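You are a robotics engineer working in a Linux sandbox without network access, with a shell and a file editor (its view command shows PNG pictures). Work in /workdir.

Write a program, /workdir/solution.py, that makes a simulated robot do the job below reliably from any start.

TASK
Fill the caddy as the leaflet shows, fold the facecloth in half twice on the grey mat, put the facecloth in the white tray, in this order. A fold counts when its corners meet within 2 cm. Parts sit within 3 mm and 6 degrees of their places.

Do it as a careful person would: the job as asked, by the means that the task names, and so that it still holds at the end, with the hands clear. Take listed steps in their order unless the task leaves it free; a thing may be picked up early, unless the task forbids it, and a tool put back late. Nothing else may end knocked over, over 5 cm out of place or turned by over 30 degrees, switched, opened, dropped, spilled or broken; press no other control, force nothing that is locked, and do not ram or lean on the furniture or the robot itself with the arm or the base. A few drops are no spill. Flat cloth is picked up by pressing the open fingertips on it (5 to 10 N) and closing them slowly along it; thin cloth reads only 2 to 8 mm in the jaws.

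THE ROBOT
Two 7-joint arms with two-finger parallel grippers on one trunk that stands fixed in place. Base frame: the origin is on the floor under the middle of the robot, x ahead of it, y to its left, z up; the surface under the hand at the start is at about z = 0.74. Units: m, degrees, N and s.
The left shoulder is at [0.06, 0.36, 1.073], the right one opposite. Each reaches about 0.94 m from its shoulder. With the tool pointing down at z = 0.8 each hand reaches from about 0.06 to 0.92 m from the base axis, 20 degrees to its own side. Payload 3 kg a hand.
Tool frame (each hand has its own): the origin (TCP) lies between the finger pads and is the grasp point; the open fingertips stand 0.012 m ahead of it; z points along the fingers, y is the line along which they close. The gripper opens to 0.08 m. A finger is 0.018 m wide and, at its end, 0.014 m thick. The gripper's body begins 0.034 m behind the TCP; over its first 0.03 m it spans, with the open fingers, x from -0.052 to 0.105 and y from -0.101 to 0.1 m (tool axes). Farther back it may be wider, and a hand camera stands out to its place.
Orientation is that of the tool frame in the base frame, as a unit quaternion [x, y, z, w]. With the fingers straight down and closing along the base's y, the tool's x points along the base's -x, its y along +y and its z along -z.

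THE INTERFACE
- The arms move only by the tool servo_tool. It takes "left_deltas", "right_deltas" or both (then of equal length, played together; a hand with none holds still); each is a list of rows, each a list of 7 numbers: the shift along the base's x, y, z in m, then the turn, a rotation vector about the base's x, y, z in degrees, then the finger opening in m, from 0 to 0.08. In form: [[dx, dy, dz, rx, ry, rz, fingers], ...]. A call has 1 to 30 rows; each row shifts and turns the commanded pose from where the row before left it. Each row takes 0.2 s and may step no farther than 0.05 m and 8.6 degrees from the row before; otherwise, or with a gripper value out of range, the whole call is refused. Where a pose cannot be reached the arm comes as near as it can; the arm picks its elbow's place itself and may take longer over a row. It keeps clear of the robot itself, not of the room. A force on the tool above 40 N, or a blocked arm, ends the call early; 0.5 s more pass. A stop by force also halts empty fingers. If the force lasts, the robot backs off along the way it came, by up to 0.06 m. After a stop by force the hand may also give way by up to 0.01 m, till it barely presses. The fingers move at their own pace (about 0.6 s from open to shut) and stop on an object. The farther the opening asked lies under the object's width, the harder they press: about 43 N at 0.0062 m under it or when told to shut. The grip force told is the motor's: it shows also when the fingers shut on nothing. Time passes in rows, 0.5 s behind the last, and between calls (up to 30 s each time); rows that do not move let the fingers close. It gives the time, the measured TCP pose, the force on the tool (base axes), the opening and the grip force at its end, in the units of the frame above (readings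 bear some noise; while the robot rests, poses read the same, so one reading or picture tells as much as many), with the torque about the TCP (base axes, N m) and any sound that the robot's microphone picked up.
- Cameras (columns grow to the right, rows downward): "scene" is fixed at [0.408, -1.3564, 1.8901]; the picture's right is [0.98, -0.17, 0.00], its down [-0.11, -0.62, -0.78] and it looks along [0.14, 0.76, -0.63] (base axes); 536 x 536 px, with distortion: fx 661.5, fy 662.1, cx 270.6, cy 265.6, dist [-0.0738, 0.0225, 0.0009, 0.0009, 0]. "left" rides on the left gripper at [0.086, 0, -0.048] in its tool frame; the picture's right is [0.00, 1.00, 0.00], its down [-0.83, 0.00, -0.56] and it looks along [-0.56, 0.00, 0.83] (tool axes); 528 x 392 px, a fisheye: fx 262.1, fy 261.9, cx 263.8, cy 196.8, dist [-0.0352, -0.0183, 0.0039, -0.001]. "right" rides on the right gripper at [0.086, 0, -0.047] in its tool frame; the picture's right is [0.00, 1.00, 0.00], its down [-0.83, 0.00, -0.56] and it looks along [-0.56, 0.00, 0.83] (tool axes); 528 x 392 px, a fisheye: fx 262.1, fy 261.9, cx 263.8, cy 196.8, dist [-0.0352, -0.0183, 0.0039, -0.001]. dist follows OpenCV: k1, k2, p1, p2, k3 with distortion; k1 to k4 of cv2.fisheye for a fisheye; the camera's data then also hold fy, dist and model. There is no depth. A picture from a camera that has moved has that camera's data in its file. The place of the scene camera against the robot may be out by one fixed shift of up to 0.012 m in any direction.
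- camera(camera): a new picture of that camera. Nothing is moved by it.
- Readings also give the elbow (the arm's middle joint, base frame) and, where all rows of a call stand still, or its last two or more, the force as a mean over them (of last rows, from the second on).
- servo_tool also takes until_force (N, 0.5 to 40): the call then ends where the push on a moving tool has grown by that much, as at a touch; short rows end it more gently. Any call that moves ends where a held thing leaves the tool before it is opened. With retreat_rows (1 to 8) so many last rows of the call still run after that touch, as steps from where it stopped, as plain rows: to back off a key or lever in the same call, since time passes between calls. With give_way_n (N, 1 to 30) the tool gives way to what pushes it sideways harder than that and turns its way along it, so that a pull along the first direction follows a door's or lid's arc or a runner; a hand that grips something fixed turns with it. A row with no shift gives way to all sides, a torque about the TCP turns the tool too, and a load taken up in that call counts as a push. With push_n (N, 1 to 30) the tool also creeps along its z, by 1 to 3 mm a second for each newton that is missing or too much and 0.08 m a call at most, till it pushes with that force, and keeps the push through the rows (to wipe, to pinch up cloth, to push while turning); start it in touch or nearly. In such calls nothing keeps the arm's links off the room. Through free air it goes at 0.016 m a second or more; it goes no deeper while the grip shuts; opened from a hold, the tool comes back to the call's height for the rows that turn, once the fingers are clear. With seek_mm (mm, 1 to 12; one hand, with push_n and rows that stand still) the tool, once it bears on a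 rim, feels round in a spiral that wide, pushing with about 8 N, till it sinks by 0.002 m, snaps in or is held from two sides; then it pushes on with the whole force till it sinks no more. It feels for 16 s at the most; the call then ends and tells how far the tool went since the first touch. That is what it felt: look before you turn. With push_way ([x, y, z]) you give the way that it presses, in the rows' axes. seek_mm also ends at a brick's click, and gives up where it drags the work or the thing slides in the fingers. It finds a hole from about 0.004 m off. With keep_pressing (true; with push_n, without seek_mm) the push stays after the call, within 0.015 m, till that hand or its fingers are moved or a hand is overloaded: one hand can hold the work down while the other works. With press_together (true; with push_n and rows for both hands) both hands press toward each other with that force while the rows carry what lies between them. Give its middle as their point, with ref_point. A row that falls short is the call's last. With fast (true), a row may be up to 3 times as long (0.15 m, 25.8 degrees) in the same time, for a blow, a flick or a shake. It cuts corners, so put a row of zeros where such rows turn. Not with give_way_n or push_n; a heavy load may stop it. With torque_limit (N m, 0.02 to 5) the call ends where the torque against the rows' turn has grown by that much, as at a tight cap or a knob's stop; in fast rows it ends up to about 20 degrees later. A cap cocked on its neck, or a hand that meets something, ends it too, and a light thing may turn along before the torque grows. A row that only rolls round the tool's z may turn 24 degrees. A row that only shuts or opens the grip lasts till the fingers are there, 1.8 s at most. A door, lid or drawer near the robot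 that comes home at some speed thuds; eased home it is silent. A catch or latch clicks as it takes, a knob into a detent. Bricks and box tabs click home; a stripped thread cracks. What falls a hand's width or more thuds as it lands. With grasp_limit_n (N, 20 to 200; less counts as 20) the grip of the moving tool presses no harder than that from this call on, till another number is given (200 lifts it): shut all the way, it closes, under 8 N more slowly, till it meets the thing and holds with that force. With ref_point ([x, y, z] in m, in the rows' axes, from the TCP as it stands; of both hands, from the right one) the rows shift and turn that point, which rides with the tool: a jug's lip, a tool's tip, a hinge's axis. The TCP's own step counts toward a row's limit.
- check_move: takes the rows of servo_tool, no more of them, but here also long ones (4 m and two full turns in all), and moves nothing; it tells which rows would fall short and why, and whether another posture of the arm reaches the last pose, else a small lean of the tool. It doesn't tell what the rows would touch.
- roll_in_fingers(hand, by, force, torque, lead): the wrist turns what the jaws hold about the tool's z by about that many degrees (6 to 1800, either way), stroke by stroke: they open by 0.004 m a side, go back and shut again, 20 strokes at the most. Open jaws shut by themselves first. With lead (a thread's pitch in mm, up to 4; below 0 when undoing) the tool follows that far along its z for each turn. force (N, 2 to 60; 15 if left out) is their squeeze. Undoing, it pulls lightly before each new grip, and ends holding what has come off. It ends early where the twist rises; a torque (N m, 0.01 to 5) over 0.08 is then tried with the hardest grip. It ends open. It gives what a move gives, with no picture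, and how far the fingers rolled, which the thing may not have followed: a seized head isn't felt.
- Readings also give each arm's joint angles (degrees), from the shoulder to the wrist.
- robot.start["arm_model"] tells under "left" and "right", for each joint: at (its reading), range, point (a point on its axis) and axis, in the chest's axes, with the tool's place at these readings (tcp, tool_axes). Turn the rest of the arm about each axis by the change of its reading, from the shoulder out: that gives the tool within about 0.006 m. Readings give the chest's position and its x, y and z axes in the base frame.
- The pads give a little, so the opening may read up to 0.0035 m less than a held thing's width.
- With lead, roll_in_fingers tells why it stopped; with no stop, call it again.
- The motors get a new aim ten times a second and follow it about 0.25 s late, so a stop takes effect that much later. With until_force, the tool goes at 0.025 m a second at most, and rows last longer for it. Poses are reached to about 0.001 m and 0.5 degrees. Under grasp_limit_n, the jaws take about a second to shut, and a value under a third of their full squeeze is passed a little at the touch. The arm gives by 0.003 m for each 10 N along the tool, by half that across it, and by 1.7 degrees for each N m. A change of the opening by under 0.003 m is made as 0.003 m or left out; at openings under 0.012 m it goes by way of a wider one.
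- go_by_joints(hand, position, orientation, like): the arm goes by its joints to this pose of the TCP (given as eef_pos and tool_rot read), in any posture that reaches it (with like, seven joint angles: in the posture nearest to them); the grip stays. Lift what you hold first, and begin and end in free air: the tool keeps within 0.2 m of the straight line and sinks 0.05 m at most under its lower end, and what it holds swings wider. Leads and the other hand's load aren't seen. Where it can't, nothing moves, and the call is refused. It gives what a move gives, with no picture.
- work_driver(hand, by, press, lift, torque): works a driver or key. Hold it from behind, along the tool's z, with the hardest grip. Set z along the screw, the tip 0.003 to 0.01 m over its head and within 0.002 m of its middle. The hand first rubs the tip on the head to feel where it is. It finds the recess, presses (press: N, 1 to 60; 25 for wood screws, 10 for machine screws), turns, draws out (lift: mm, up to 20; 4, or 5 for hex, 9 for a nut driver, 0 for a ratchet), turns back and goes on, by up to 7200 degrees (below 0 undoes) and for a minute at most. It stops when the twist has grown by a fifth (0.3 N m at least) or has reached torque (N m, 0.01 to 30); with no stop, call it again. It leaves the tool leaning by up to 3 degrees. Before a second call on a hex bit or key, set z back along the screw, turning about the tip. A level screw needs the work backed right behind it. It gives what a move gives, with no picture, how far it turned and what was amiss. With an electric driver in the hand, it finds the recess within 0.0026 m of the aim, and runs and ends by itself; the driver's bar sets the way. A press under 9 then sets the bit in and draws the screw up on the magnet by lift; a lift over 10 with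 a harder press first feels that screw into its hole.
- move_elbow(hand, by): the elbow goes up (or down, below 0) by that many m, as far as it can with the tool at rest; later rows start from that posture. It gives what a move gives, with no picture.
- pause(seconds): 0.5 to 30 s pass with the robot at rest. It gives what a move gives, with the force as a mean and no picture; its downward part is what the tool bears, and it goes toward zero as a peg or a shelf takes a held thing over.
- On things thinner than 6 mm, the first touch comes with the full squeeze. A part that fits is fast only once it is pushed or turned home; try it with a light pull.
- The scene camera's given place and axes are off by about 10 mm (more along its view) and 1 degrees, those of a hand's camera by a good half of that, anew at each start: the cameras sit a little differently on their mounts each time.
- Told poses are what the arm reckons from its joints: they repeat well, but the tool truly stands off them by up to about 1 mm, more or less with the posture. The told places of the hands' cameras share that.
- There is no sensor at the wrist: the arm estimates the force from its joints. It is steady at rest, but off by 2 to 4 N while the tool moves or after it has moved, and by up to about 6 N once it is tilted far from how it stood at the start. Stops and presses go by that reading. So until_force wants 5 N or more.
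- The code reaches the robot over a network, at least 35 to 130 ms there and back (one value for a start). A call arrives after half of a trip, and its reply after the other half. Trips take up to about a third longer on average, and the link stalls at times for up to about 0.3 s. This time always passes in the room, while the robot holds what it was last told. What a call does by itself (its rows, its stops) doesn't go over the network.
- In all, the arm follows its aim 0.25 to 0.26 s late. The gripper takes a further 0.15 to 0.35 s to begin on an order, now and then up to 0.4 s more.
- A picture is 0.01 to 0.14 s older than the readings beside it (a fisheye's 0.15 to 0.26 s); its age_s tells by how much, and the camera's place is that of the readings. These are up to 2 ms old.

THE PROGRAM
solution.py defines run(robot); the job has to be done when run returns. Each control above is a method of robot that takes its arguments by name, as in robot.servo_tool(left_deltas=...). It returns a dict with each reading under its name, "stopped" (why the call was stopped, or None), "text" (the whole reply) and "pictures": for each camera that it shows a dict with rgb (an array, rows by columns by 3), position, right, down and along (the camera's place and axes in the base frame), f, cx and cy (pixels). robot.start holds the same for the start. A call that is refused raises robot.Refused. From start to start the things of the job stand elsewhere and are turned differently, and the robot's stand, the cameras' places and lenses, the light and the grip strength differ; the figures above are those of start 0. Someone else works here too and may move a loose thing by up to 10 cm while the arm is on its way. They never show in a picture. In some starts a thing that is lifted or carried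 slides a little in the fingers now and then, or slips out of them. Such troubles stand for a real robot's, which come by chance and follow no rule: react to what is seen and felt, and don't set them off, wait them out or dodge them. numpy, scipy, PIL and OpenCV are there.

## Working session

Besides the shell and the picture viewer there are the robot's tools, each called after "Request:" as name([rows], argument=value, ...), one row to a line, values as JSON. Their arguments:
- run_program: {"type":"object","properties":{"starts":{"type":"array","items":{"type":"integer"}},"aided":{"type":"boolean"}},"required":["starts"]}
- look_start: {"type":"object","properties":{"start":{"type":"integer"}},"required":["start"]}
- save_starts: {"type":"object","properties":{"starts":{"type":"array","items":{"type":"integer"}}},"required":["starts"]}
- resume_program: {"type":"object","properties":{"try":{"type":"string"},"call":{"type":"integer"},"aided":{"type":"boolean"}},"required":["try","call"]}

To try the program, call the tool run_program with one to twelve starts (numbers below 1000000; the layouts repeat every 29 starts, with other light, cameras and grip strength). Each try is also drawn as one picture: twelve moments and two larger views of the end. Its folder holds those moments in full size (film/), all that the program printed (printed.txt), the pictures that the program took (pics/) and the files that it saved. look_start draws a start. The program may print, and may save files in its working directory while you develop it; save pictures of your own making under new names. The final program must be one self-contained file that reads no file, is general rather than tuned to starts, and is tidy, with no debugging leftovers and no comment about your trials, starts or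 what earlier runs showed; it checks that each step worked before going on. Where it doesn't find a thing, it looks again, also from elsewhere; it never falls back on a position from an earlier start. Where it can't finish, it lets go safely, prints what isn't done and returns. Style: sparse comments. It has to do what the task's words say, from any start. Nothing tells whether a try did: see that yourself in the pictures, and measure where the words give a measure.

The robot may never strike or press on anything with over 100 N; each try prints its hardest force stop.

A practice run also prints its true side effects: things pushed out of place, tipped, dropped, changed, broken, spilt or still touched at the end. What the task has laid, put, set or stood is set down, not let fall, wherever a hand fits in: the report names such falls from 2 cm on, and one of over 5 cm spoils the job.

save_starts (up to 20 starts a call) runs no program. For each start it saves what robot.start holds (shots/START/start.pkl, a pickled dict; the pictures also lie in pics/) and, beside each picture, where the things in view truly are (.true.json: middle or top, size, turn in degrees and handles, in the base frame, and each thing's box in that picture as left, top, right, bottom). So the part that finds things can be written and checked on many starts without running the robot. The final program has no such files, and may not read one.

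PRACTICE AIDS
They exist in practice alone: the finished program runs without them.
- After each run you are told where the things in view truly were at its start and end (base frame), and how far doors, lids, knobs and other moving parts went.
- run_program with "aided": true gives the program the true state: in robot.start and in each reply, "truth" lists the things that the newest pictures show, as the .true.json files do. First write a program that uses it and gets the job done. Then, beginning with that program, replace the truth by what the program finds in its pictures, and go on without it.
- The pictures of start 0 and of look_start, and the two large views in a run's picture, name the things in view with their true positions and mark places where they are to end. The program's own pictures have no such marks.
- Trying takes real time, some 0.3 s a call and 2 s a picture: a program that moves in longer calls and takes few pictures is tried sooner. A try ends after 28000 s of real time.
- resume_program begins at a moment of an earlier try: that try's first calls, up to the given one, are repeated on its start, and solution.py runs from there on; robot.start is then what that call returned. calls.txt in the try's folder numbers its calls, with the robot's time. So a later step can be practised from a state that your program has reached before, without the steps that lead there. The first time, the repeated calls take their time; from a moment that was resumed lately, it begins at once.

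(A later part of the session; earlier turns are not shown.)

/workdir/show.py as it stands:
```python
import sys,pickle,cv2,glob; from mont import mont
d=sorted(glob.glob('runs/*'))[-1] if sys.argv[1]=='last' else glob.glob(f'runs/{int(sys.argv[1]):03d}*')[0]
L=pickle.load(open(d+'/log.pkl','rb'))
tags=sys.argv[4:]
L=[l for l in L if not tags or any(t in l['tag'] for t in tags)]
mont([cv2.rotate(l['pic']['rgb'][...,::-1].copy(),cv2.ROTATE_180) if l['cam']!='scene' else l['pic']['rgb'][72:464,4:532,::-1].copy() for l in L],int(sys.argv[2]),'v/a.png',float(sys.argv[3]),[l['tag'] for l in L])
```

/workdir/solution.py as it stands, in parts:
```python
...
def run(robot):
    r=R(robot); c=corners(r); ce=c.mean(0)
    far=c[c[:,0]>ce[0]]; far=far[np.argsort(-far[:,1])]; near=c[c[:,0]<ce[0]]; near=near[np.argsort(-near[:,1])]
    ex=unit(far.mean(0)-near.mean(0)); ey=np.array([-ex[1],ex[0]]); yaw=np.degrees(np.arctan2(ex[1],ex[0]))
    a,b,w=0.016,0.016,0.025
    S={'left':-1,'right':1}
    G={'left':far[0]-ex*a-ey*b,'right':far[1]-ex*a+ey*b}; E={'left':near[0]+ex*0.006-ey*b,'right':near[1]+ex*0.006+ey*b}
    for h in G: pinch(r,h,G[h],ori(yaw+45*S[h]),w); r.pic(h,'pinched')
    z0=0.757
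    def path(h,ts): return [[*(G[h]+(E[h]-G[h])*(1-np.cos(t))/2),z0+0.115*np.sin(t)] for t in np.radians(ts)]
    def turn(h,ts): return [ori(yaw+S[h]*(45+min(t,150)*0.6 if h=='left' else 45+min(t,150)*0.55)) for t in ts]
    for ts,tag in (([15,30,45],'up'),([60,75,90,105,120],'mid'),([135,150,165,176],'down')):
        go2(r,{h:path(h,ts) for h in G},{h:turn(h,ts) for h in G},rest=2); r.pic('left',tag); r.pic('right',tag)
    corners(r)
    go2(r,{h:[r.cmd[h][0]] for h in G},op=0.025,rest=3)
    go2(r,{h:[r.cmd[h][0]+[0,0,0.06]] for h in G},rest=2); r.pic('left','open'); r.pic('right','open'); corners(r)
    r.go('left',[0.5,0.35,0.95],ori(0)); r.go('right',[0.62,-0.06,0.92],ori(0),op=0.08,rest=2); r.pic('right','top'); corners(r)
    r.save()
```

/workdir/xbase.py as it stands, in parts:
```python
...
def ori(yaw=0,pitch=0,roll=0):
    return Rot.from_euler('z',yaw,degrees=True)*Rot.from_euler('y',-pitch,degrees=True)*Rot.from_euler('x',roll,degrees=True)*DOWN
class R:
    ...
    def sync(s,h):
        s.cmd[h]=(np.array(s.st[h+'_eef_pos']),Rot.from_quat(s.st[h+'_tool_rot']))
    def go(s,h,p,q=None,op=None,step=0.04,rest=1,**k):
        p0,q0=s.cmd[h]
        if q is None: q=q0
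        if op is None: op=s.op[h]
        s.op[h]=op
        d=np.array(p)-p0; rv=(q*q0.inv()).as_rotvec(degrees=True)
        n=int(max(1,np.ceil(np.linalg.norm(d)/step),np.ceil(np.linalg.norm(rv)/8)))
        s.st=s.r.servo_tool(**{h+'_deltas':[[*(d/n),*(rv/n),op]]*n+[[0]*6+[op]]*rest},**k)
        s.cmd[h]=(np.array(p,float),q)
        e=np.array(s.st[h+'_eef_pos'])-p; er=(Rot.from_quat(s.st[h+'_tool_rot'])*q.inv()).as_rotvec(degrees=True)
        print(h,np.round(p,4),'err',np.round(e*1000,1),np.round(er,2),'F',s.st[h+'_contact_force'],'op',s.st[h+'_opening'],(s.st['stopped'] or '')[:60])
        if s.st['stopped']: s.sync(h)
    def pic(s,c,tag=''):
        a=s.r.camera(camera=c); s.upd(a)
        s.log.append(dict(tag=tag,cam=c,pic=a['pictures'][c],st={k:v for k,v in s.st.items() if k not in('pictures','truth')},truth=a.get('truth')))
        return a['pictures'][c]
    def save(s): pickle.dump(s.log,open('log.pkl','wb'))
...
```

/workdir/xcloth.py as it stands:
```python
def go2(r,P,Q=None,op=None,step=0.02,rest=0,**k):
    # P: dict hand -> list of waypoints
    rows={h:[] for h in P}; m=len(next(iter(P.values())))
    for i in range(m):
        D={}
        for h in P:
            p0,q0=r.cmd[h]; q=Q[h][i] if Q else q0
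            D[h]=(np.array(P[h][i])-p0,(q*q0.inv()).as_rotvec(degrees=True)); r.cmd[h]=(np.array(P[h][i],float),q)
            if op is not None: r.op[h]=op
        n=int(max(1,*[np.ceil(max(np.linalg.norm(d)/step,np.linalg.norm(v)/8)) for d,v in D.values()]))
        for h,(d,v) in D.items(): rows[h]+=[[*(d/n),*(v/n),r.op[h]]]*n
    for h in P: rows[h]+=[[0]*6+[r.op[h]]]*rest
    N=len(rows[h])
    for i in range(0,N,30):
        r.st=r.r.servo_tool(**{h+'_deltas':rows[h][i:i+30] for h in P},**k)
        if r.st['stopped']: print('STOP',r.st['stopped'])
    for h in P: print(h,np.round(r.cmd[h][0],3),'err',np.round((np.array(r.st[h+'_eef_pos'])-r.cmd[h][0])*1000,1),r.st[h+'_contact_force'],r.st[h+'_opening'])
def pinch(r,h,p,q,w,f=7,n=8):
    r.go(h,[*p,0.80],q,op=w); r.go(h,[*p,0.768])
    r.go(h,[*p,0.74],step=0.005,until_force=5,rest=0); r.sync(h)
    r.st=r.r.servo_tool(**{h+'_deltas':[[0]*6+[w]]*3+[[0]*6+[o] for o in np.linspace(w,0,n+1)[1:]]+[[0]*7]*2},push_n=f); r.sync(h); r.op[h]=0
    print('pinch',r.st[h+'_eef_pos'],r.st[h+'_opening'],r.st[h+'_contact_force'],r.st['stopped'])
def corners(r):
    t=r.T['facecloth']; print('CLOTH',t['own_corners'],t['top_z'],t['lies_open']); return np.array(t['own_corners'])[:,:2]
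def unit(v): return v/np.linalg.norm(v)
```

View /workdir/v/a.png

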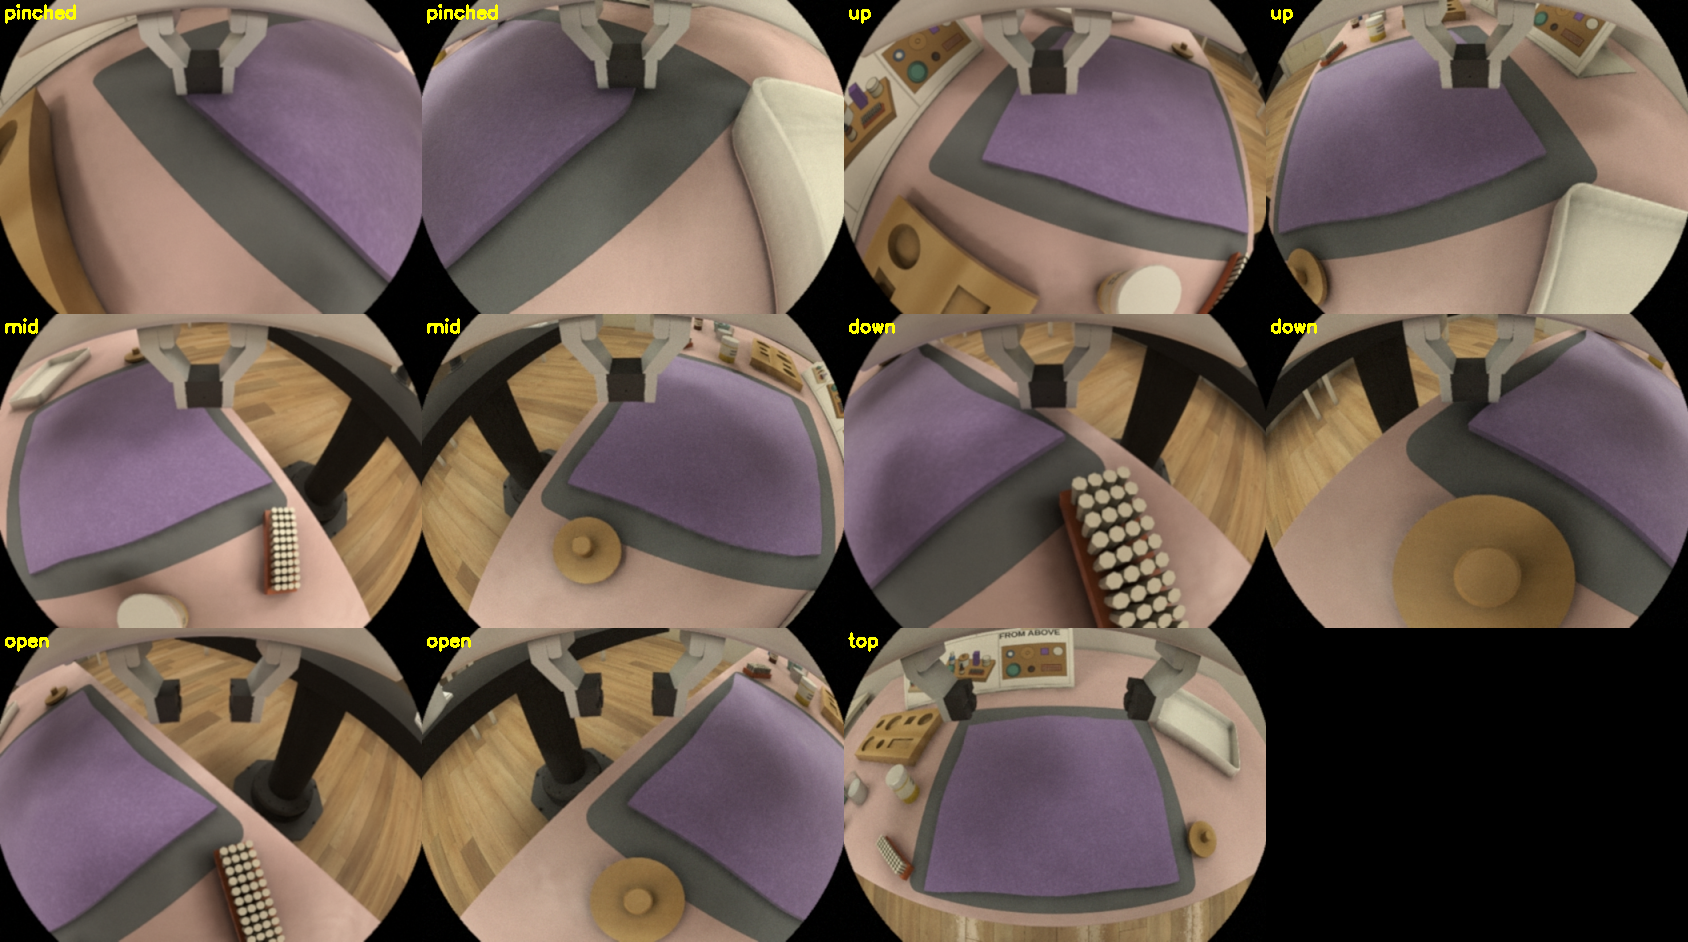

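```bash
cd /workdir; cat xbase.py xcloth.py > solution.py; cat >> solution.py <<'E'
def run(robot):
    r=R(robot); h='right'; res=[]
    r.go('left',[0.5,0.4,0.95])
    for kind,w,ins in [('c',.035,.012),('c',.045,.012),('c',.06,.012),('c',.035,.025),('c',.045,.025),('c',.045,0.0),('e',.025,.008),('e',.035,.008),('e',.045,.008),('e',.06,.008),('e',.035,-.004),('e',.05,-.004)]:
        c=corners(r); ce=c.mean(0)
        far=c[c[:,0]>ce[0]]; far=far[np.argsort(-far[:,1])]; near=c[c[:,0]<ce[0]]; near=near[np.argsort(-near[:,1])]
        ex=unit(far[1]-near[1]); ey=np.array([-ex[1],ex[0]]); yaw=np.degrees(np.arctan2(ex[1],ex[0]))
        if kind=='c': p=near[1]+unit(ex+ey)*(ins+w/2); y=yaw-45
        else: p=(near[1]+far[1])/2+ey*(ins+w/2); y=yaw
        pinch(r,h,p,ori(y),w); o=r.st[h+'_opening']
        r.go(h,[*p,0.81],op=0,step=0.02,rest=2); r.pic(h,f'{kind} {w} {ins}'); res.append((kind,w,ins,o,r.st[h+'_opening']))
        d=unit(ce-p)
        r.go(h,[*(p-d*0.012),0.762],step=0.02); r.go(h,r.cmd[h][0],op=w,rest=3); r.go(h,[*p,0.85],rest=2); r.pic(h,'after')
    for x in res: print(x)
    r.save()
E
```

```text
(no output)
```

Request:
run_program(starts=[15], aided=true)

```text
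start 15: the program ran to its end; ended at 211 s after 121 calls; force stops 0; side effects: none; picture: runs/008_start15/film.png
truly, at the start (base frame, m): manicure caddy middle [0.793, 0.304, 0.752], turned -96.0 degrees; hand mist bottle middle [0.659, 0.256, 0.783], turned -3.0 degrees; cotton pad jar middle [0.617, 0.348, 0.765], turned -52.0 degrees; buffer block middle [0.775, 0.468, 0.782], turned 155.0 degrees; hand balm tub middle [0.713, 0.137, 0.766], turned 90.0 degrees; finger bowl middle [0.551, 0.221, 0.757], turned -64.0 degrees; cuticle oil dropper middle [0.623, 0.167, 0.775], turned -82.0 degrees; scrubbing brush middle [0.651, 0.415, 0.752], turned 179.0 degrees; wooden jar lid middle [0.612, -0.34, 0.753], turned -9.0 degrees; facecloth middle [0.72, -0.062, 0.743], its own corners [[0.564, 0.085, 0.743], [0.583, -0.215, 0.743], [0.866, -0.204, 0.743], [0.848, 0.096, 0.744]], 100% lying open; grey mat top [0.695, -0.06, 0.74], turned -90.0 degrees; tray top [0.795, -0.416, 0.744], turned -103.0 degrees; white tray middle [0.795, -0.416, 0.755], turned -103.0 degrees
truly, at the end (base frame, m): manicure caddy middle [0.793, 0.304, 0.752], turned -96.0 degrees; hand mist bottle middle [0.659, 0.256, 0.783], turned -3.0 degrees; cotton pad jar middle [0.617, 0.348, 0.765], turned -52.0 degrees; buffer block middle [0.775, 0.468, 0.782], turned 155.0 degrees; hand balm tub middle [0.713, 0.137, 0.766], turned 90.0 degrees; finger bowl middle [0.551, 0.221, 0.757], turned -64.0 degrees; cuticle oil dropper middle [0.623, 0.167, 0.775], turned -82.0 degrees; scrubbing brush middle [0.651, 0.415, 0.752], turned 179.0 degrees; wooden jar lid middle [0.608, -0.383, 0.753], turned -14.0 degrees; facecloth middle [0.624, -0.263, 0.748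], its own corners [[0.477, -0.16, 0.697], [0.58, -0.425, 0.743], [0.729, -0.289, 0.746], [0.727, -0.098, 0.744]], 76% lying open; grey mat top [0.695, -0.06, 0.74], turned -90.0 degrees; tray top [0.795, -0.416, 0.744], turned -103.0 degrees; white tray middle [0.795, -0.416, 0.755], turned -103.0 degrees
.762 ] err [-1.3  0.1 -2.4] [-0.03  0.23 -0.  ] F [-0.5, -1.5, -0.2] op 0.0602 
right [ 0.6206 -0.2943  0.85  ] err [-1.1  0.8 -2.4] [-0.03  0.23 -0.  ] F [0.8, -0.5, -1.0] op 0.0602 
CLOTH [[0.476, -0.116, 0.705], [0.538, -0.385, 0.743], [0.741, -0.285, 0.745], [0.736, -0.07, 0.744]] 0.784 0.79
right [ 0.6335 -0.3229  0.8   ] err [-1.1 -0.3 -2.8] [ 0.25 -0.06  0.37] F [0.4, -1.1, -0.1] op 0.035 
right [ 0.6335 -0.3229  0.768 ] err [-0.9  0.1 -2.7] [ 0.14 -0.09  0.37] F [-0.4, -2.3, 0.9] op 0.035 
right [ 0.6335 -0.3229  0.74  ] err [-0.5  0.2 18.8] [ 0.25 -0.06  0.37] F [-0.4, -1.4, 2.9] op 0.035 stopped in row 4 (right hand): the force on the tool changed
pinch [0.6333, -0.322, 0.7572] 0.0046 [0.0, -1.3, 6.8] None
right [ 0.6335 -0.3229  0.81  ] err [-0.7 -0.5 -3.5] [-0.03  0.11  0.  ] F [-1.2, -2.2, 0.0] op 0.0042 
right [ 0.6347 -0.3348  0.762 ] err [-0.   0.2 -1.3] [0. 0. 0.] F [-1.2, -0.9, 5.2] op 0.0042 
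right [ 0.6347 -0.3348  0.762 ] err [ 0.3  0.4 -1. ] [-0.03  0.11  0.  ] F [-0.7, -1.6, 1.0] op 0.0353 
right [ 0.6335 -0.3229  0.85  ] err [-0.8 -0.7 -3.6] [-0.03  0.11  0.  ] F [-1.4, -2.3, 0.4] op 0.0353 
CLOTH [[0.477, -0.12, 0.706], [0.54, -0.4, 0.743], [0.737, -0.287, 0.748], [0.736, -0.08, 0.744]] 0.788 0.81
right [ 0.6281 -0.3253  0.8   ] err [-0.3 -0.8 -3. ] [-0.17  0.19 -0.18] F [0.0, -1.7, 0.0] op 0.0504 
right [ 0.6281 -0.3253  0.768 ] err [-0.3 -0.3 -3.4] [-0.17  0.19 -0.18] F [-0.5, -0.7, -0.4] op 0.0504 
right [ 0.6281 -0.3253  0.74  ] err [-0.3 -0.2 17.1] [-0.17  0.19 -0.18] F [-2.0, -1.3, 1.8] op 0.0504 stopped in row 4 (right hand): the force on the tool changed
pinch [0.6283, -0.326, 0.7564] 0.007 [0.5, -2.3, 6.5] None
right [ 0.6281 -0.3253  0.81  ] err [-0.6 -0.3 -3.3] [0. 0. 0.] F [0.0, -1.1, -0.8] op 0.0066 
right [ 0.6287 -0.3373  0.762 ] err [-1.   0.2 -3.5] [0.05 0.25 0.11] F [-0.5, -1.4, 0.0] op 0.0066 
right [ 0.6287 -0.3373  0.762 ] err [-0.9  0.3 -3.2] [0.05 0.25 0.11] F [-0.4, -1.4, -0.6] op 0.0497 
right [ 0.6281 -0.3253  0.85  ] err [-1.6 -0.  -3.4] [0.05 0.25 0.11] F [-1.2, -1.5, -0.7] op 0.0497 
('c', 0.035, 0.012, 0.0059, 0.0059)
('c', 0.045, 0.012, 0.0042, 0.0042)
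('c', 0.06, 0.012, 0.0046, 0.0046)
('c', 0.035, 0.025, 0.0042, 0.0042)
('c', 0.045, 0.025, 0.0042, 0.0042)
('c', 0.045, 0.0, 0.0042, 0.0042)
('e', 0.025, 0.008, 0.0109, 0.0042)
('e', 0.035, 0.008, 0.0035, 0.0035)
('e', 0.045, 0.008, 0.0042, 0.0042)
('e', 0.06, 0.008, 0.008, 0.0073)
('e', 0.035, -0.004, 0.0046, 0.0042)
('e', 0.05, -0.004, 0.007, 0.0066)
```

```bash
cd /workdir; python3 show.py last 6 0.55
```

```text
(no output)
```

View /workdir/v/a.png

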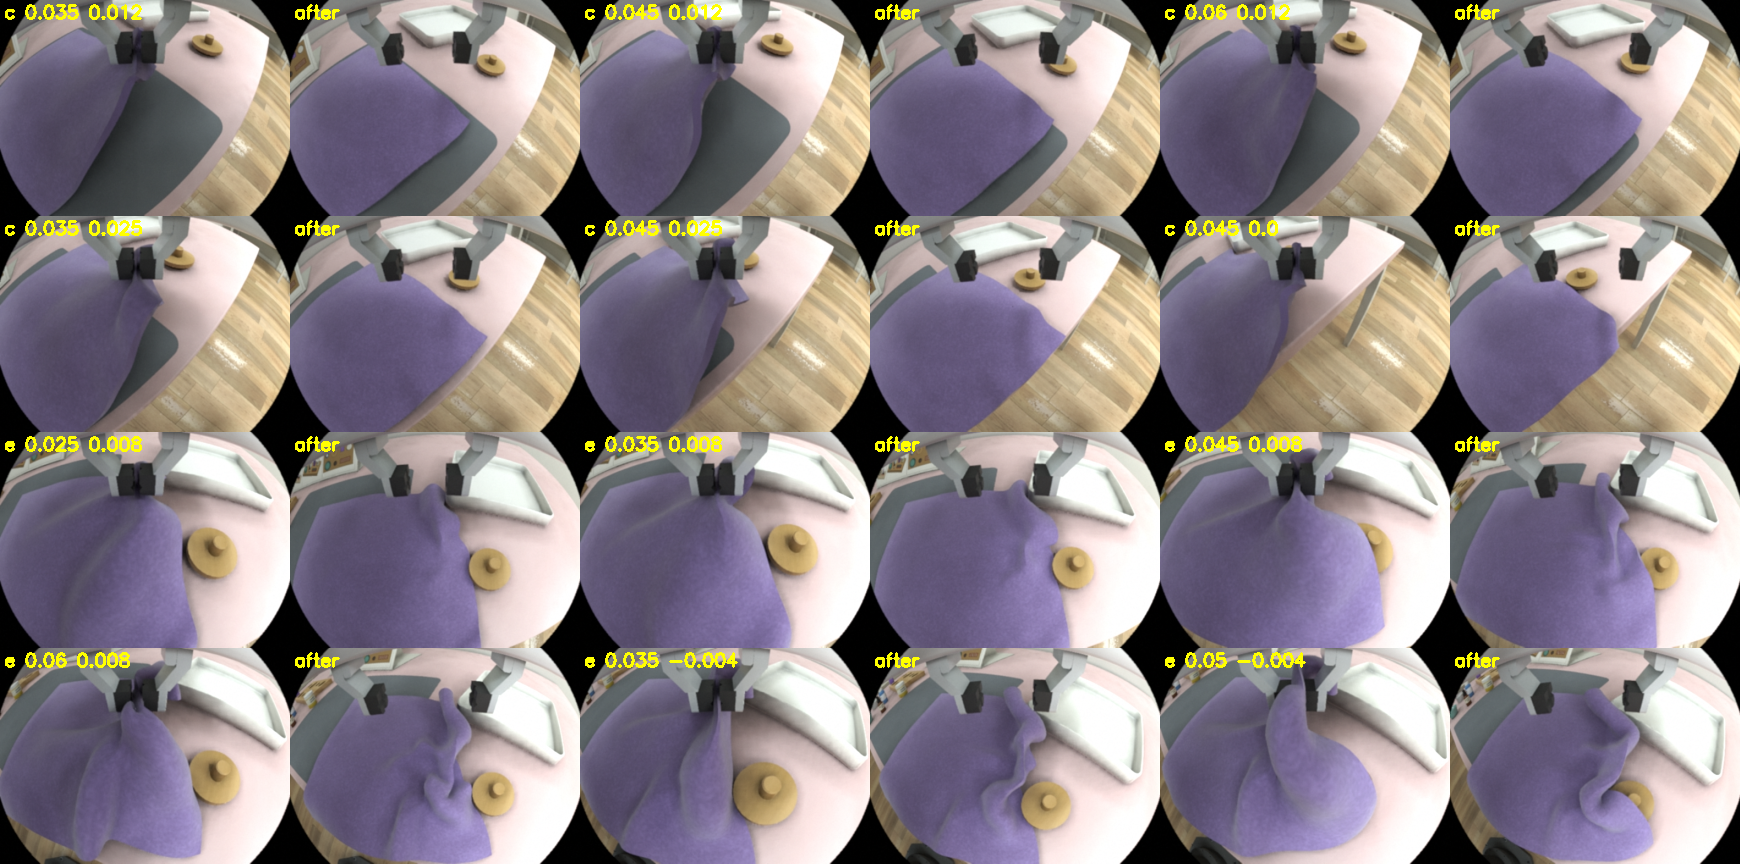

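```bash
cd /workdir; cp runs/007_start22/solution.py solution.py; sed -i 's/a,b,w=0.016,0.016,0.025/a,b,w=0.020,0.020,0.037/; s/op=0.025,rest=3/op=0.03,rest=3/; s/ex\*0.006/ex*0.016/g' solution.py
```

```text
(no output)
```

Request:
run_program(starts=[22], aided=true)

```text
start 22: the program ran to its end; ended at 51 s after 26 calls; force stops 0; side effects: none; picture: runs/009_start22/film.png
truly, at the start (base frame, m): manicure caddy middle [0.803, 0.282, 0.752], turned -98.0 degrees; hand mist bottle middle [0.568, 0.454, 0.783], turned 142.0 degrees; cotton pad jar middle [0.655, 0.304, 0.765], turned -156.0 degrees; buffer block middle [0.655, 0.514, 0.782], turned -157.0 degrees; hand balm tub middle [0.666, 0.158, 0.766], turned -46.0 degrees; finger bowl middle [0.646, 0.396, 0.757], turned 168.0 degrees; cuticle oil dropper middle [0.577, 0.355, 0.775], turned -82.0 degrees; scrubbing brush middle [0.562, 0.15, 0.752], turned 62.0 degrees; wooden jar lid middle [0.593, -0.258, 0.753], turned 34.0 degrees; facecloth middle [0.671, -0.061, 0.743], its own corners [[0.518, 0.089, 0.743], [0.531, -0.212, 0.743], [0.815, -0.205, 0.743], [0.801, 0.095, 0.744]], 100% lying open; grey mat top [0.695, -0.06, 0.74], turned -90.0 degrees; tray top [0.832, -0.376, 0.744], turned -127.0 degrees
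truly, at the end (base frame, m): manicure caddy middle [0.803, 0.282, 0.752], turned -98.0 degrees; hand mist bottle middle [0.568, 0.454, 0.783], turned 142.0 degrees; cotton pad jar middle [0.655, 0.304, 0.765], turned -156.0 degrees; buffer block middle [0.655, 0.514, 0.782], turned -157.0 degrees; hand balm tub middle [0.666, 0.158, 0.766], turned -46.0 degrees; finger bowl middle [0.646, 0.396, 0.757], turned 168.0 degrees; cuticle oil dropper middle [0.577, 0.355, 0.775], turned -82.0 degrees; scrubbing brush middle [0.562, 0.15, 0.752], turned 62.0 degrees; wooden jar lid middle [0.593, -0.258, 0.753], turned 34.0 degrees; facecloth middle [0.62, -0.031, 0.748], its own corners [[0.522, 0.086, 0.743], [0.571, -0.201, 0.743], [0.744, -0.029, 0.744], [0.515, 0.085, 0.757]], 56% lying open; grey mat top [0.695, -0.06, 0.74], turned -90.0 degrees; tray top [0.832, -0.376, 0.744], turned -127.0 degrees; white tray middle [0.832, -0.376, 0.755], turned -127.0 degrees; manicure leaflet middle [1.018, 0.112, 0.873], turned -87.0 degrees
CLOTH [[0.518, 0.089, 0.743], [0.531, -0.212, 0.743], [0.815, -0.205, 0.743], [0.801, 0.095, 0.744]] 0.745 1.0
left [0.7815 0.0745 0.8   ] err [-0.2 -0.1  0.6] [ 0.21 -0.09  0.15] F [0.1, -0.6, 0.7] op 0.0367 
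left [0.7815 0.0745 0.768 ] err [-0.6 -0.3  0.4] [ 0.11 -0.04  0.15] F [-1.2, -0.6, 0.8] op 0.0367 
left [0.7815 0.0745 0.74  ] err [ 0.  -0.5 17.5] [ 0.11 -0.04  0.15] F [-0.2, -0.6, 2.7] op 0.0367 stopped in row 5 (left hand): the force on the tool changed 
pinch [0.7813, 0.0732, 0.7566] 0.0062 [-2.0, -1.1, 7.1] None
right [ 0.7945 -0.1855  0.8   ] err [-0.2  0.6 -0.7] [-0.06 -0.15  0.1 ] F [-1.4, -2.1, -0.6] op 0.0375 
right [ 0.7945 -0.1855  0.768 ] err [-0.   0.3 -0.3] [0.  0.  0.1] F [-0.7, -0.5, -0.2] op 0.0375 
right [ 0.7945 -0.1855  0.74  ] err [ 0.6  0.3 16.7] [ 0.26 -0.02  0.2 ] F [-3.2, -1.1, 1.4] op 0.03 stopped in row 5 (right hand): the force on the tool changed
pinch [0.795, -0.1835, 0.756] 0.0041 [-1.9, 1.0, 6.9] None
STOP stopped in row 6 (right hand): the held thing left the tool; the commanded pose is now the measured one
left [0.745 0.074 0.838] err [ 7.4 -0.1 -8.3] [-0.4, -0.9, -0.1] 0.0057
right [ 0.758 -0.186  0.838] err [  6.5  -1.4 -12.2] [-0.8, -2.0, 0.3] 0.0
left [0.596 0.071 0.857] err [ 7.3  0.2 -8.9] [-0.6, -0.8, 0.2] 0.0054
right [ 0.609 -0.19   0.857] err [  7.1  -1.1 -12.3] [-0.4, -3.3, -1.6] 0.0
left [0.535 0.069 0.765] err [ 8.1 -0.4 -4.2] [-0.7, 2.2, 12.0] 0.0054
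right [ 0.547 -0.192  0.765] err [  7.4  -1.1 -10. ] [-1.3, -2.0, 4.6] 0.0
CLOTH [[0.516, 0.093, 0.744], [0.568, -0.204, 0.742], [0.744, -0.029, 0.744], [0.553, 0.058, 0.747]] 0.776 0.56
left [0.535 0.069 0.765] err [ 8.1 -0.4 -1.6] [-1.9, 0.4, 2.8] 0.0302
right [ 0.547 -0.192  0.765] err [ 7.4 -1.1 -8.5] [-1.4, -2.2, -1.2] 0.03
left [0.535 0.069 0.825] err [ 7.   0.2 -8.7] [-0.8, -0.6, 0.4] 0.0305
right [ 0.547 -0.192  0.825] err [  6.3  -1.2 -12.3] [-2.6, -2.3, -1.9] 0.03
CLOTH [[0.522, 0.086, 0.743], [0.571, -0.201, 0.743], [0.744, -0.029, 0.744], [0.515, 0.085, 0.757]] 0.781 0.56
left [0.5  0.35 0.95] err [ 7.5 -0.1 -7.5] [-0.11  0.    3.32] F [-1.6, -1.3, 0.2] op 0.0305 
right [ 0.62 -0.06  0.92] err [  6.4  -2.5 -11.9] [-0.23  0.46 -3.09] F [-1.6, -2.5, -1.0] op 0.0797 
CLOTH [[0.522, 0.086, 0.743], [0.571, -0.201, 0.743], [0.744, -0.029, 0.744], [0.515, 0.085, 0.757]] 0.781 0.56
```

```bash
cd /workdir; python3 show.py last 4 0.7
```

```text
(no output)
```

View /workdir/v/a.png

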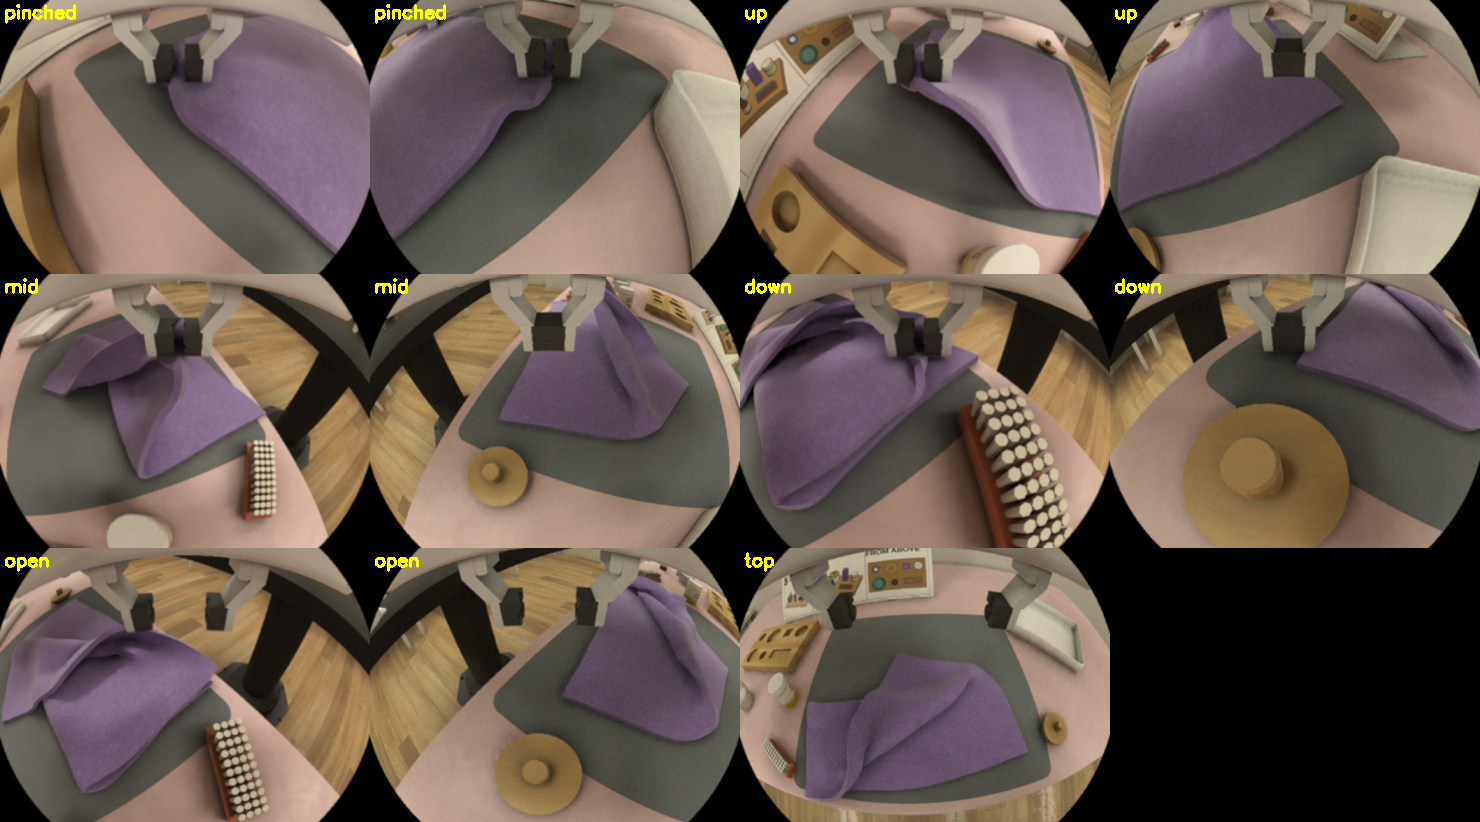

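```bash
cd /workdir; python3 - <<'E'
s=open('xbase.py').read()
s=s.replace("if s.st['stopped']: s.sync(h)","if s.st['stopped'] or (np.linalg.norm(e)>0.0015 and abs(s.st[h+'_contact_force'][2])<4.5): s.sync(h)")
open('xbase.py','w').write(s)
s=open('xcloth.py').read()
s=s.replace("if r.st['stopped']: print('STOP',r.st['stopped'])","if r.st['stopped']:\n            print('STOP',r.st['stopped']); [r.sync(h) for h in P]; break")
s=s.replace("r.go(h,[*p,0.80],q,op=w); r.go(h,[*p,0.768])","r.go(h,[*p,0.785],q,op=w); r.go(h,[*p,0.766])")
s+='''
def quad(r):
    c=corners(r); ce=c.mean(0)
    far=c[c[:,0]>ce[0]]; far=far[np.argsort(-far[:,1])]; near=c[c[:,0]<ce[0]]; near=near[np.argsort(-near[:,1])]
    ex=unit(far.mean(0)-near.mean(0)); ey=np.array([-ex[1],ex[0]]); yaw=np.degrees(np.arctan2(ex[1],ex[0]))
    return dict(left=far[0],right=far[1]),dict(left=near[0],right=near[1]),ex,ey,yaw
'''
open('xcloth.py','w').write(s)
E
cat xbase.py xcloth.py > solution.py; cat >> solution.py <<'E'
def run(robot):
    r=R(robot); a,w=0.024,0.045
    S={'left':-1,'right':1}; G={}
    for h in S:
        far,near,ex,ey,yaw=quad(r); G[h]=far[h]-ex*a+S[h]*ey*a
        pinch(r,h,G[h],ori(yaw+45*S[h]),w); r.pic(h,'pinched')
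    far,near,ex,ey,yaw=quad(r)
    E={h:near[h]+ex*a+S[h]*ey*a for h in S}
    z0=0.757
    def path(h,ts): return [[*(G[h]+(E[h]-G[h])*(1-np.cos(t))/2+S[h]*ey*0.008*np.sin(t)**.5),z0+0.10*np.sin(t)] for t in np.radians(ts)]
    def turn(h,ts): return [ori(yaw+S[h]*(45+np.clip(t-20,0,140)*(0.6 if h=='left' else 0.55))) for t in ts]
    for ts,tag in (([5,15,30,45],'up'),([60,75,90,105,120],'mid'),([135,150,165,174],'down')):
        go2(r,{h:path(h,ts) for h in G},{h:turn(h,ts) for h in G},rest=2); r.pic('left',tag); r.pic('right',tag)
    corners(r)
    go2(r,{h:[r.cmd[h][0]] for h in G},op=0.035,rest=3)
    go2(r,{h:[r.cmd[h][0]+[0,0,0.06]] for h in G},rest=2); r.pic('left','open'); r.pic('right','open'); corners(r)
    r.go('left',[0.5,0.35,0.95],ori(0)); r.go('right',[0.62,-0.06,0.92],ori(0),op=0.08,rest=2); r.pic('right','top'); corners(r)
    r.save()
E
```

```text
(no output)
```

Request:
run_program(starts=[22,25], aided=true)

```text
start 22: the program ran to its end; ended at 49 s after 26 calls; force stops 0; side effects: none; picture: runs/010_start22/film.png
truly, at the start (base frame, m): manicure caddy middle [0.803, 0.282, 0.752], turned -98.0 degrees; hand mist bottle middle [0.568, 0.454, 0.783], turned 142.0 degrees; cotton pad jar middle [0.655, 0.304, 0.765], turned -156.0 degrees; buffer block middle [0.655, 0.514, 0.782], turned -157.0 degrees; hand balm tub middle [0.666, 0.158, 0.766], turned -46.0 degrees; finger bowl middle [0.646, 0.396, 0.757], turned 168.0 degrees; cuticle oil dropper middle [0.577, 0.355, 0.775], turned -82.0 degrees; scrubbing brush middle [0.562, 0.15, 0.752], turned 62.0 degrees; wooden jar lid middle [0.593, -0.258, 0.753], turned 34.0 degrees; facecloth middle [0.671, -0.061, 0.743], its own corners [[0.518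, 0.089, 0.743], [0.531, -0.212, 0.743], [0.815, -0.205, 0.743], [0.801, 0.095, 0.744]], 100% lying open; grey mat top [0.695, -0.06, 0.74], turned -90.0 degrees; tray top [0.832, -0.376, 0.744], turned -127.0 degrees
truly, at the end (base frame, m): manicure caddy middle [0.803, 0.282, 0.752], turned -98.0 degrees; hand mist bottle middle [0.568, 0.454, 0.783], turned 142.0 degrees; cotton pad jar middle [0.655, 0.304, 0.765], turned -156.0 degrees; buffer block middle [0.655, 0.514, 0.782], turned -157.0 degrees; hand balm tub middle [0.666, 0.158, 0.766], turned -46.0 degrees; finger bowl middle [0.646, 0.396, 0.757], turned 168.0 degrees; cuticle oil dropper middle [0.577, 0.355, 0.775], turned -82.0 degrees; scrubbing brush middle [0.562, 0.15, 0.752], turned 62.0 degrees; wooden jar lid middle [0.593, -0.258, 0.753], turned 34.0 degrees; facecloth middle [0.601, -0.061, 0.746], its own corners [[0.539, 0.08, 0.743], [0.557, -0.204, 0.743], [0.532, -0.203, 0.755], [0.512, 0.08, 0.745]], 56% lying open; grey mat top [0.695, -0.06, 0.74], turned -90.0 degrees; tray top [0.832, -0.376, 0.744], turned -127.0 degrees; white tray middle [0.832, -0.376, 0.755], turned -127.0 degrees; manicure leaflet middle [1.018, 0.112, 0.873], turned -87.0 degrees
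CLOTH [[0.518, 0.089, 0.743], [0.531, -0.212, 0.743], [0.815, -0.205, 0.743], [0.801, 0.095, 0.744]] 0.745 1.0
left [0.7776 0.0705 0.785 ] err [-0.2 -0.2 -0.5] [ 0.11 -0.04  0.25] F [-0.5, -0.9, 0.2] op 0.0451 
left [0.7776 0.0705 0.766 ] err [-0.2 -0.5  0. ] [ 0.11 -0.04  0.25] F [-0.9, -1.0, 0.7] op 0.0451 
left [0.7776 0.0705 0.74  ] err [ 0.   0.2 17.6] [0.   0.   0.25] F [-0.9, -1.3, 2.8] op 0.0451 stopped in row 4 (left hand): the force on the tool changed 
pinch [0.7788, 0.07, 0.757] 0.0027 [-2.2, -0.7, 6.8] None
CLOTH [[0.534, 0.101, 0.743], [0.54, -0.198, 0.743], [0.822, -0.192, 0.743], [0.788, 0.079, 0.742]] 0.753 1.0
right [ 0.7987 -0.1673  0.785 ] err [-0.8 -0.3 -0.8] [-0.17 -0.19  0.04] F [-1.1, -1.2, 0.5] op 0.0451 
right [ 0.7987 -0.1673  0.766 ] err [-0.5 -0.1 -0.5] [-0.17 -0.19  0.04] F [-0.9, -2.7, 0.6] op 0.0451 
right [ 0.7987 -0.1673  0.74  ] err [-0.  -0.2 16.8] [-0.11 -0.04  0.04] F [-0.9, -2.2, 1.2] op 0.0451 stopped in row 5 (right hand): the force on the tool changed
pinch [0.7993, -0.1664, 0.7559] 0.0065 [-2.7, -1.2, 6.7] None
CLOTH [[0.537, 0.092, 0.743], [0.554, -0.207, 0.743], [0.809, -0.176, 0.741], [0.788, 0.079, 0.742]] 0.754 0.97
left [0.746 0.064 0.828] err [0.1 0.4 0.1] [-1.2, -0.1, -0.2] 0.0024
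right [ 0.766 -0.163  0.828] err [-0.9 -1.1 -4.4] [-0.9, -2.6, 0.8] 0.0057
left [0.616 0.062 0.844] err [-0.2  0.2 -0.3] [-1.2, -1.7, 0.9] 0.0024
right [ 0.632 -0.171  0.844] err [-0.8 -0.9 -4.3] [0.2, -1.1, -0.1] 0.0054
left [0.563 0.066 0.767] err [ 0.5 -0.6  2.3] [-0.7, -3.6, 5.0] 0.0024
right [ 0.578 -0.18   0.767] err [-1.1  0.3 -1.7] [-3.9, 1.4, 6.3] 0.0065
CLOTH [[0.535, 0.091, 0.743], [0.556, -0.204, 0.743], [0.585, -0.173, 0.75], [0.582, 0.062, 0.754]] 0.779 0.43
left [0.563 0.066 0.767] err [ 0.9 -1.5  3.5] [-0.9, 0.5, 1.5] 0.0354
right [ 0.578 -0.18   0.767] err [-0.9  1.5 -0.5] [-1.5, -0.1, 0.5] 0.0354
left [0.563 0.066 0.827] err [-0.   0.2 -0.4] [-1.3, -0.1, 0.3] 0.0354
right [ 0.578 -0.18   0.827] err [-1.2 -1.8 -4.5] [-1.8, -1.5, 0.6] 0.0354
CLOTH [[0.539, 0.08, 0.743], [0.557, -0.204, 0.743], [0.532, -0.203, 0.755], [0.512, 0.08, 0.745]] 0.76 0.56
left [0.5  0.35 0.95] err [-0.2 -0.2 -0.1] [ 0.23 -0.11  0.  ] F [-1.7, -0.9, 0.5] op 0.0354 
right [ 0.62 -0.06  0.92] err [-1.8 -0.4 -4.1] [-0.23  0.   -0.23] F [-2.3, -0.1, -2.5] op 0.0799 
CLOTH [[0.539, 0.08, 0.743], [0.557, -0.204, 0.743], [0.532, -0.203, 0.755], [0.512, 0.08, 0.745]] 0.76 0.56

start 25: the program ran to its end; ended at 52 s after 26 calls; force stops 0; side effects: none; picture: runs/010_start25/film.png
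truly, at the start (base frame, m): manicure caddy middle [0.776, 0.332, 0.752], turned -97.0 degrees; hand mist bottle middle [0.64, 0.391, 0.783], turned 154.0 degrees; cotton pad jar middle [0.832, 0.083, 0.765], turned 73.0 degrees; buffer block middle [0.632, 0.154, 0.782], turned 178.0 degrees; hand balm tub middle [0.56, 0.09, 0.766], turned -67.0 degrees; finger bowl middle [0.567, 0.406, 0.757], turned 118.0 degrees; cuticle oil dropper middle [0.582, 0.29, 0.775], turned 141.0 degrees; scrubbing brush middle [0.586, 0.219, 0.752], turned -179.0 degrees; wooden jar lid middle [0.539, -0.348, 0.753], turned -177.0 degrees; facecloth middle [0.675, -0.118, 0.743], its own corners [[0.522, 0.032, 0.743], [0.535, -0.269, 0.743], [0.819, -0.262, 0.743], [0.805, 0.038, 0.744]], 100% lying open; grey mat top [0.695, -0.11, 0.74], turned -90.0 degrees; tray top [0.731, -0.43, 0.744], turned -77.0 degrees; white tray middle [0.731, -0.43, 0.755], turned -77.0 degrees
truly, at the end (base frame, m): manicure caddy middle [0.776, 0.332, 0.752], turned -97.0 degrees; hand mist bottle middle [0.64, 0.391, 0.783], turned 154.0 degrees; cotton pad jar middle [0.834, 0.082, 0.765], turned 73.0 degrees; buffer block middle [0.632, 0.154, 0.782], turned 178.0 degrees; hand balm tub middle [0.56, 0.09, 0.766], turned -67.0 degrees; finger bowl middle [0.567, 0.406, 0.757], turned 118.0 degrees; cuticle oil dropper middle [0.582, 0.29, 0.775], turned 141.0 degrees; scrubbing brush middle [0.586, 0.219, 0.752], turned -179.0 degrees; wooden jar lid middle [0.539, -0.348, 0.753], turned -177.0 degrees; facecloth middle [0.609, -0.117, 0.746], its own corners [[0.542, 0.031, 0.743], [0.564, -0.263, 0.743], [0.541, -0.262, 0.749], [0.527, 0.025, 0.753]], 56% lying open; grey mat top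 [0.695, -0.11, 0.74], turned -90.0 degrees; tray top [0.731, -0.43, 0.744], turned -77.0 degrees; white tray middle [0.731, -0.43, 0.755], turned -77.0 degrees; manicure leaflet middle [1.044, -0.058, 0.873], turned -108.0 degrees
CLOTH [[0.522, 0.032, 0.743], [0.535, -0.269, 0.743], [0.819, -0.262, 0.743], [0.805, 0.038, 0.744]] 0.745 1.0
left [0.7816 0.0135 0.785 ] err [-0.2  0.2  0.3] [ 0.  0. -0.] F [-1.7, -0.2, -0.1] op 0.045 
left [0.7816 0.0135 0.766 ] err [0.  0.  0.2] [ 0.11 -0.04  0.11] F [0.2, -0.2, 0.9] op 0.045 
left [0.7816 0.0135 0.74  ] err [-1.1  0.3 16.7] [-0.04 -0.11 -0.  ] F [0.7, 0.4, 1.3] op 0.0448 stopped in row 5 (left hand): the force on the tool changed 
pinch [0.781, 0.013, 0.756] 0.0068 [-1.2, -1.2, 6.4] None
CLOTH [[0.536, 0.042, 0.743], [0.543, -0.257, 0.743], [0.825, -0.252, 0.743], [0.793, 0.021, 0.741]] 0.758 1.0
right [ 0.8017 -0.2273  0.785 ] err [-1.1  0.2 -0.7] [ 0.06  0.15 -0.23] F [-1.4, 0.9, -1.2] op 0.045 
right [ 0.8017 -0.2273  0.766 ] err [-0.3  0.2 -0.6] [ 0.06  0.15 -0.23] F [0.0, -1.8, -1.3] op 0.045 
right [ 0.8017 -0.2273  0.74  ] err [ 0.2  1.  18. ] [ 0.06  0.15 -0.23] F [-1.0, -1.1, 0.6] op 0.045 stopped in row 4 (right hand): the force on the tool changed
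pinch [0.8024, -0.2246, 0.757] 0.007 [0.8, 4.0, 6.9] None
CLOTH [[0.54, 0.035, 0.743], [0.557, -0.265, 0.743], [0.812, -0.234, 0.741], [0.792, 0.02, 0.742]] 0.758 0.99
left [0.75  0.006 0.828] err [-0.  -0.2  0.2] [0.3, -1.0, 0.5] 0.0062
right [ 0.769 -0.222  0.828] err [-0.9 -2.  -4.7] [-1.3, -0.1, -1.1] 0.0056
left [0.619 0.005 0.844] err [0.5 0.3 0.4] [-0.7, -0.9, 0.0] 0.0062
right [ 0.635 -0.23   0.844] err [-0.9 -2.2 -5.3] [-0.6, 0.0, -1.2] 0.0052
left [0.565 0.009 0.767] err [ 0.4 -0.1  0.3] [-0.6, -2.6, 2.7] 0.0064
right [ 0.581 -0.238  0.767] err [-0.6 -0.7 -1.5] [-2.3, 3.4, 7.0] 0.0062
CLOTH [[0.539, 0.035, 0.743], [0.558, -0.263, 0.743], [0.598, -0.235, 0.75], [0.571, -0.002, 0.751]] 0.767 0.52
left [0.565 0.009 0.767] err [0.8 1.  0.1] [-1.2, -0.1, 0.5] 0.0354
right [ 0.581 -0.238  0.767] err [-1.   0.4  0.5] [-0.6, -0.4, -1.2] 0.0348
left [0.565 0.009 0.827] err [0.3 0.6 0. ] [-0.4, -1.5, -2.2] 0.0354
right [ 0.581 -0.238  0.827] err [-0.8 -2.3 -5.6] [0.0, -1.0, -1.2] 0.035
CLOTH [[0.542, 0.031, 0.743], [0.564, -0.263, 0.743], [0.541, -0.262, 0.749], [0.527, 0.025, 0.753]] 0.763 0.56
left [0.5  0.35 0.95] err [-0.2  0.3  0.6] [ 0.11 -0.11 -0.11] F [-0.5, -0.7, -1.1] op 0.0354 
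right [ 0.62 -0.06  0.92] err [-0.5 -2.3 -4.9] [-0.11  0.8   0.23] F [0.3, -1.1, -1.5] op 0.0796 
CLOTH [[0.542, 0.031, 0.743], [0.564, -0.263, 0.743], [0.541, -0.262, 0.749], [0.527, 0.025, 0.753]] 0.763 0.56
```

```bash
cd /workdir; ls runs; python3 show.py 10 4 0.7
```

```text
003_start0
004_start0
005_start1
006_start22
007_start22
008_start15
009_start22
010_start22
010_start25
```

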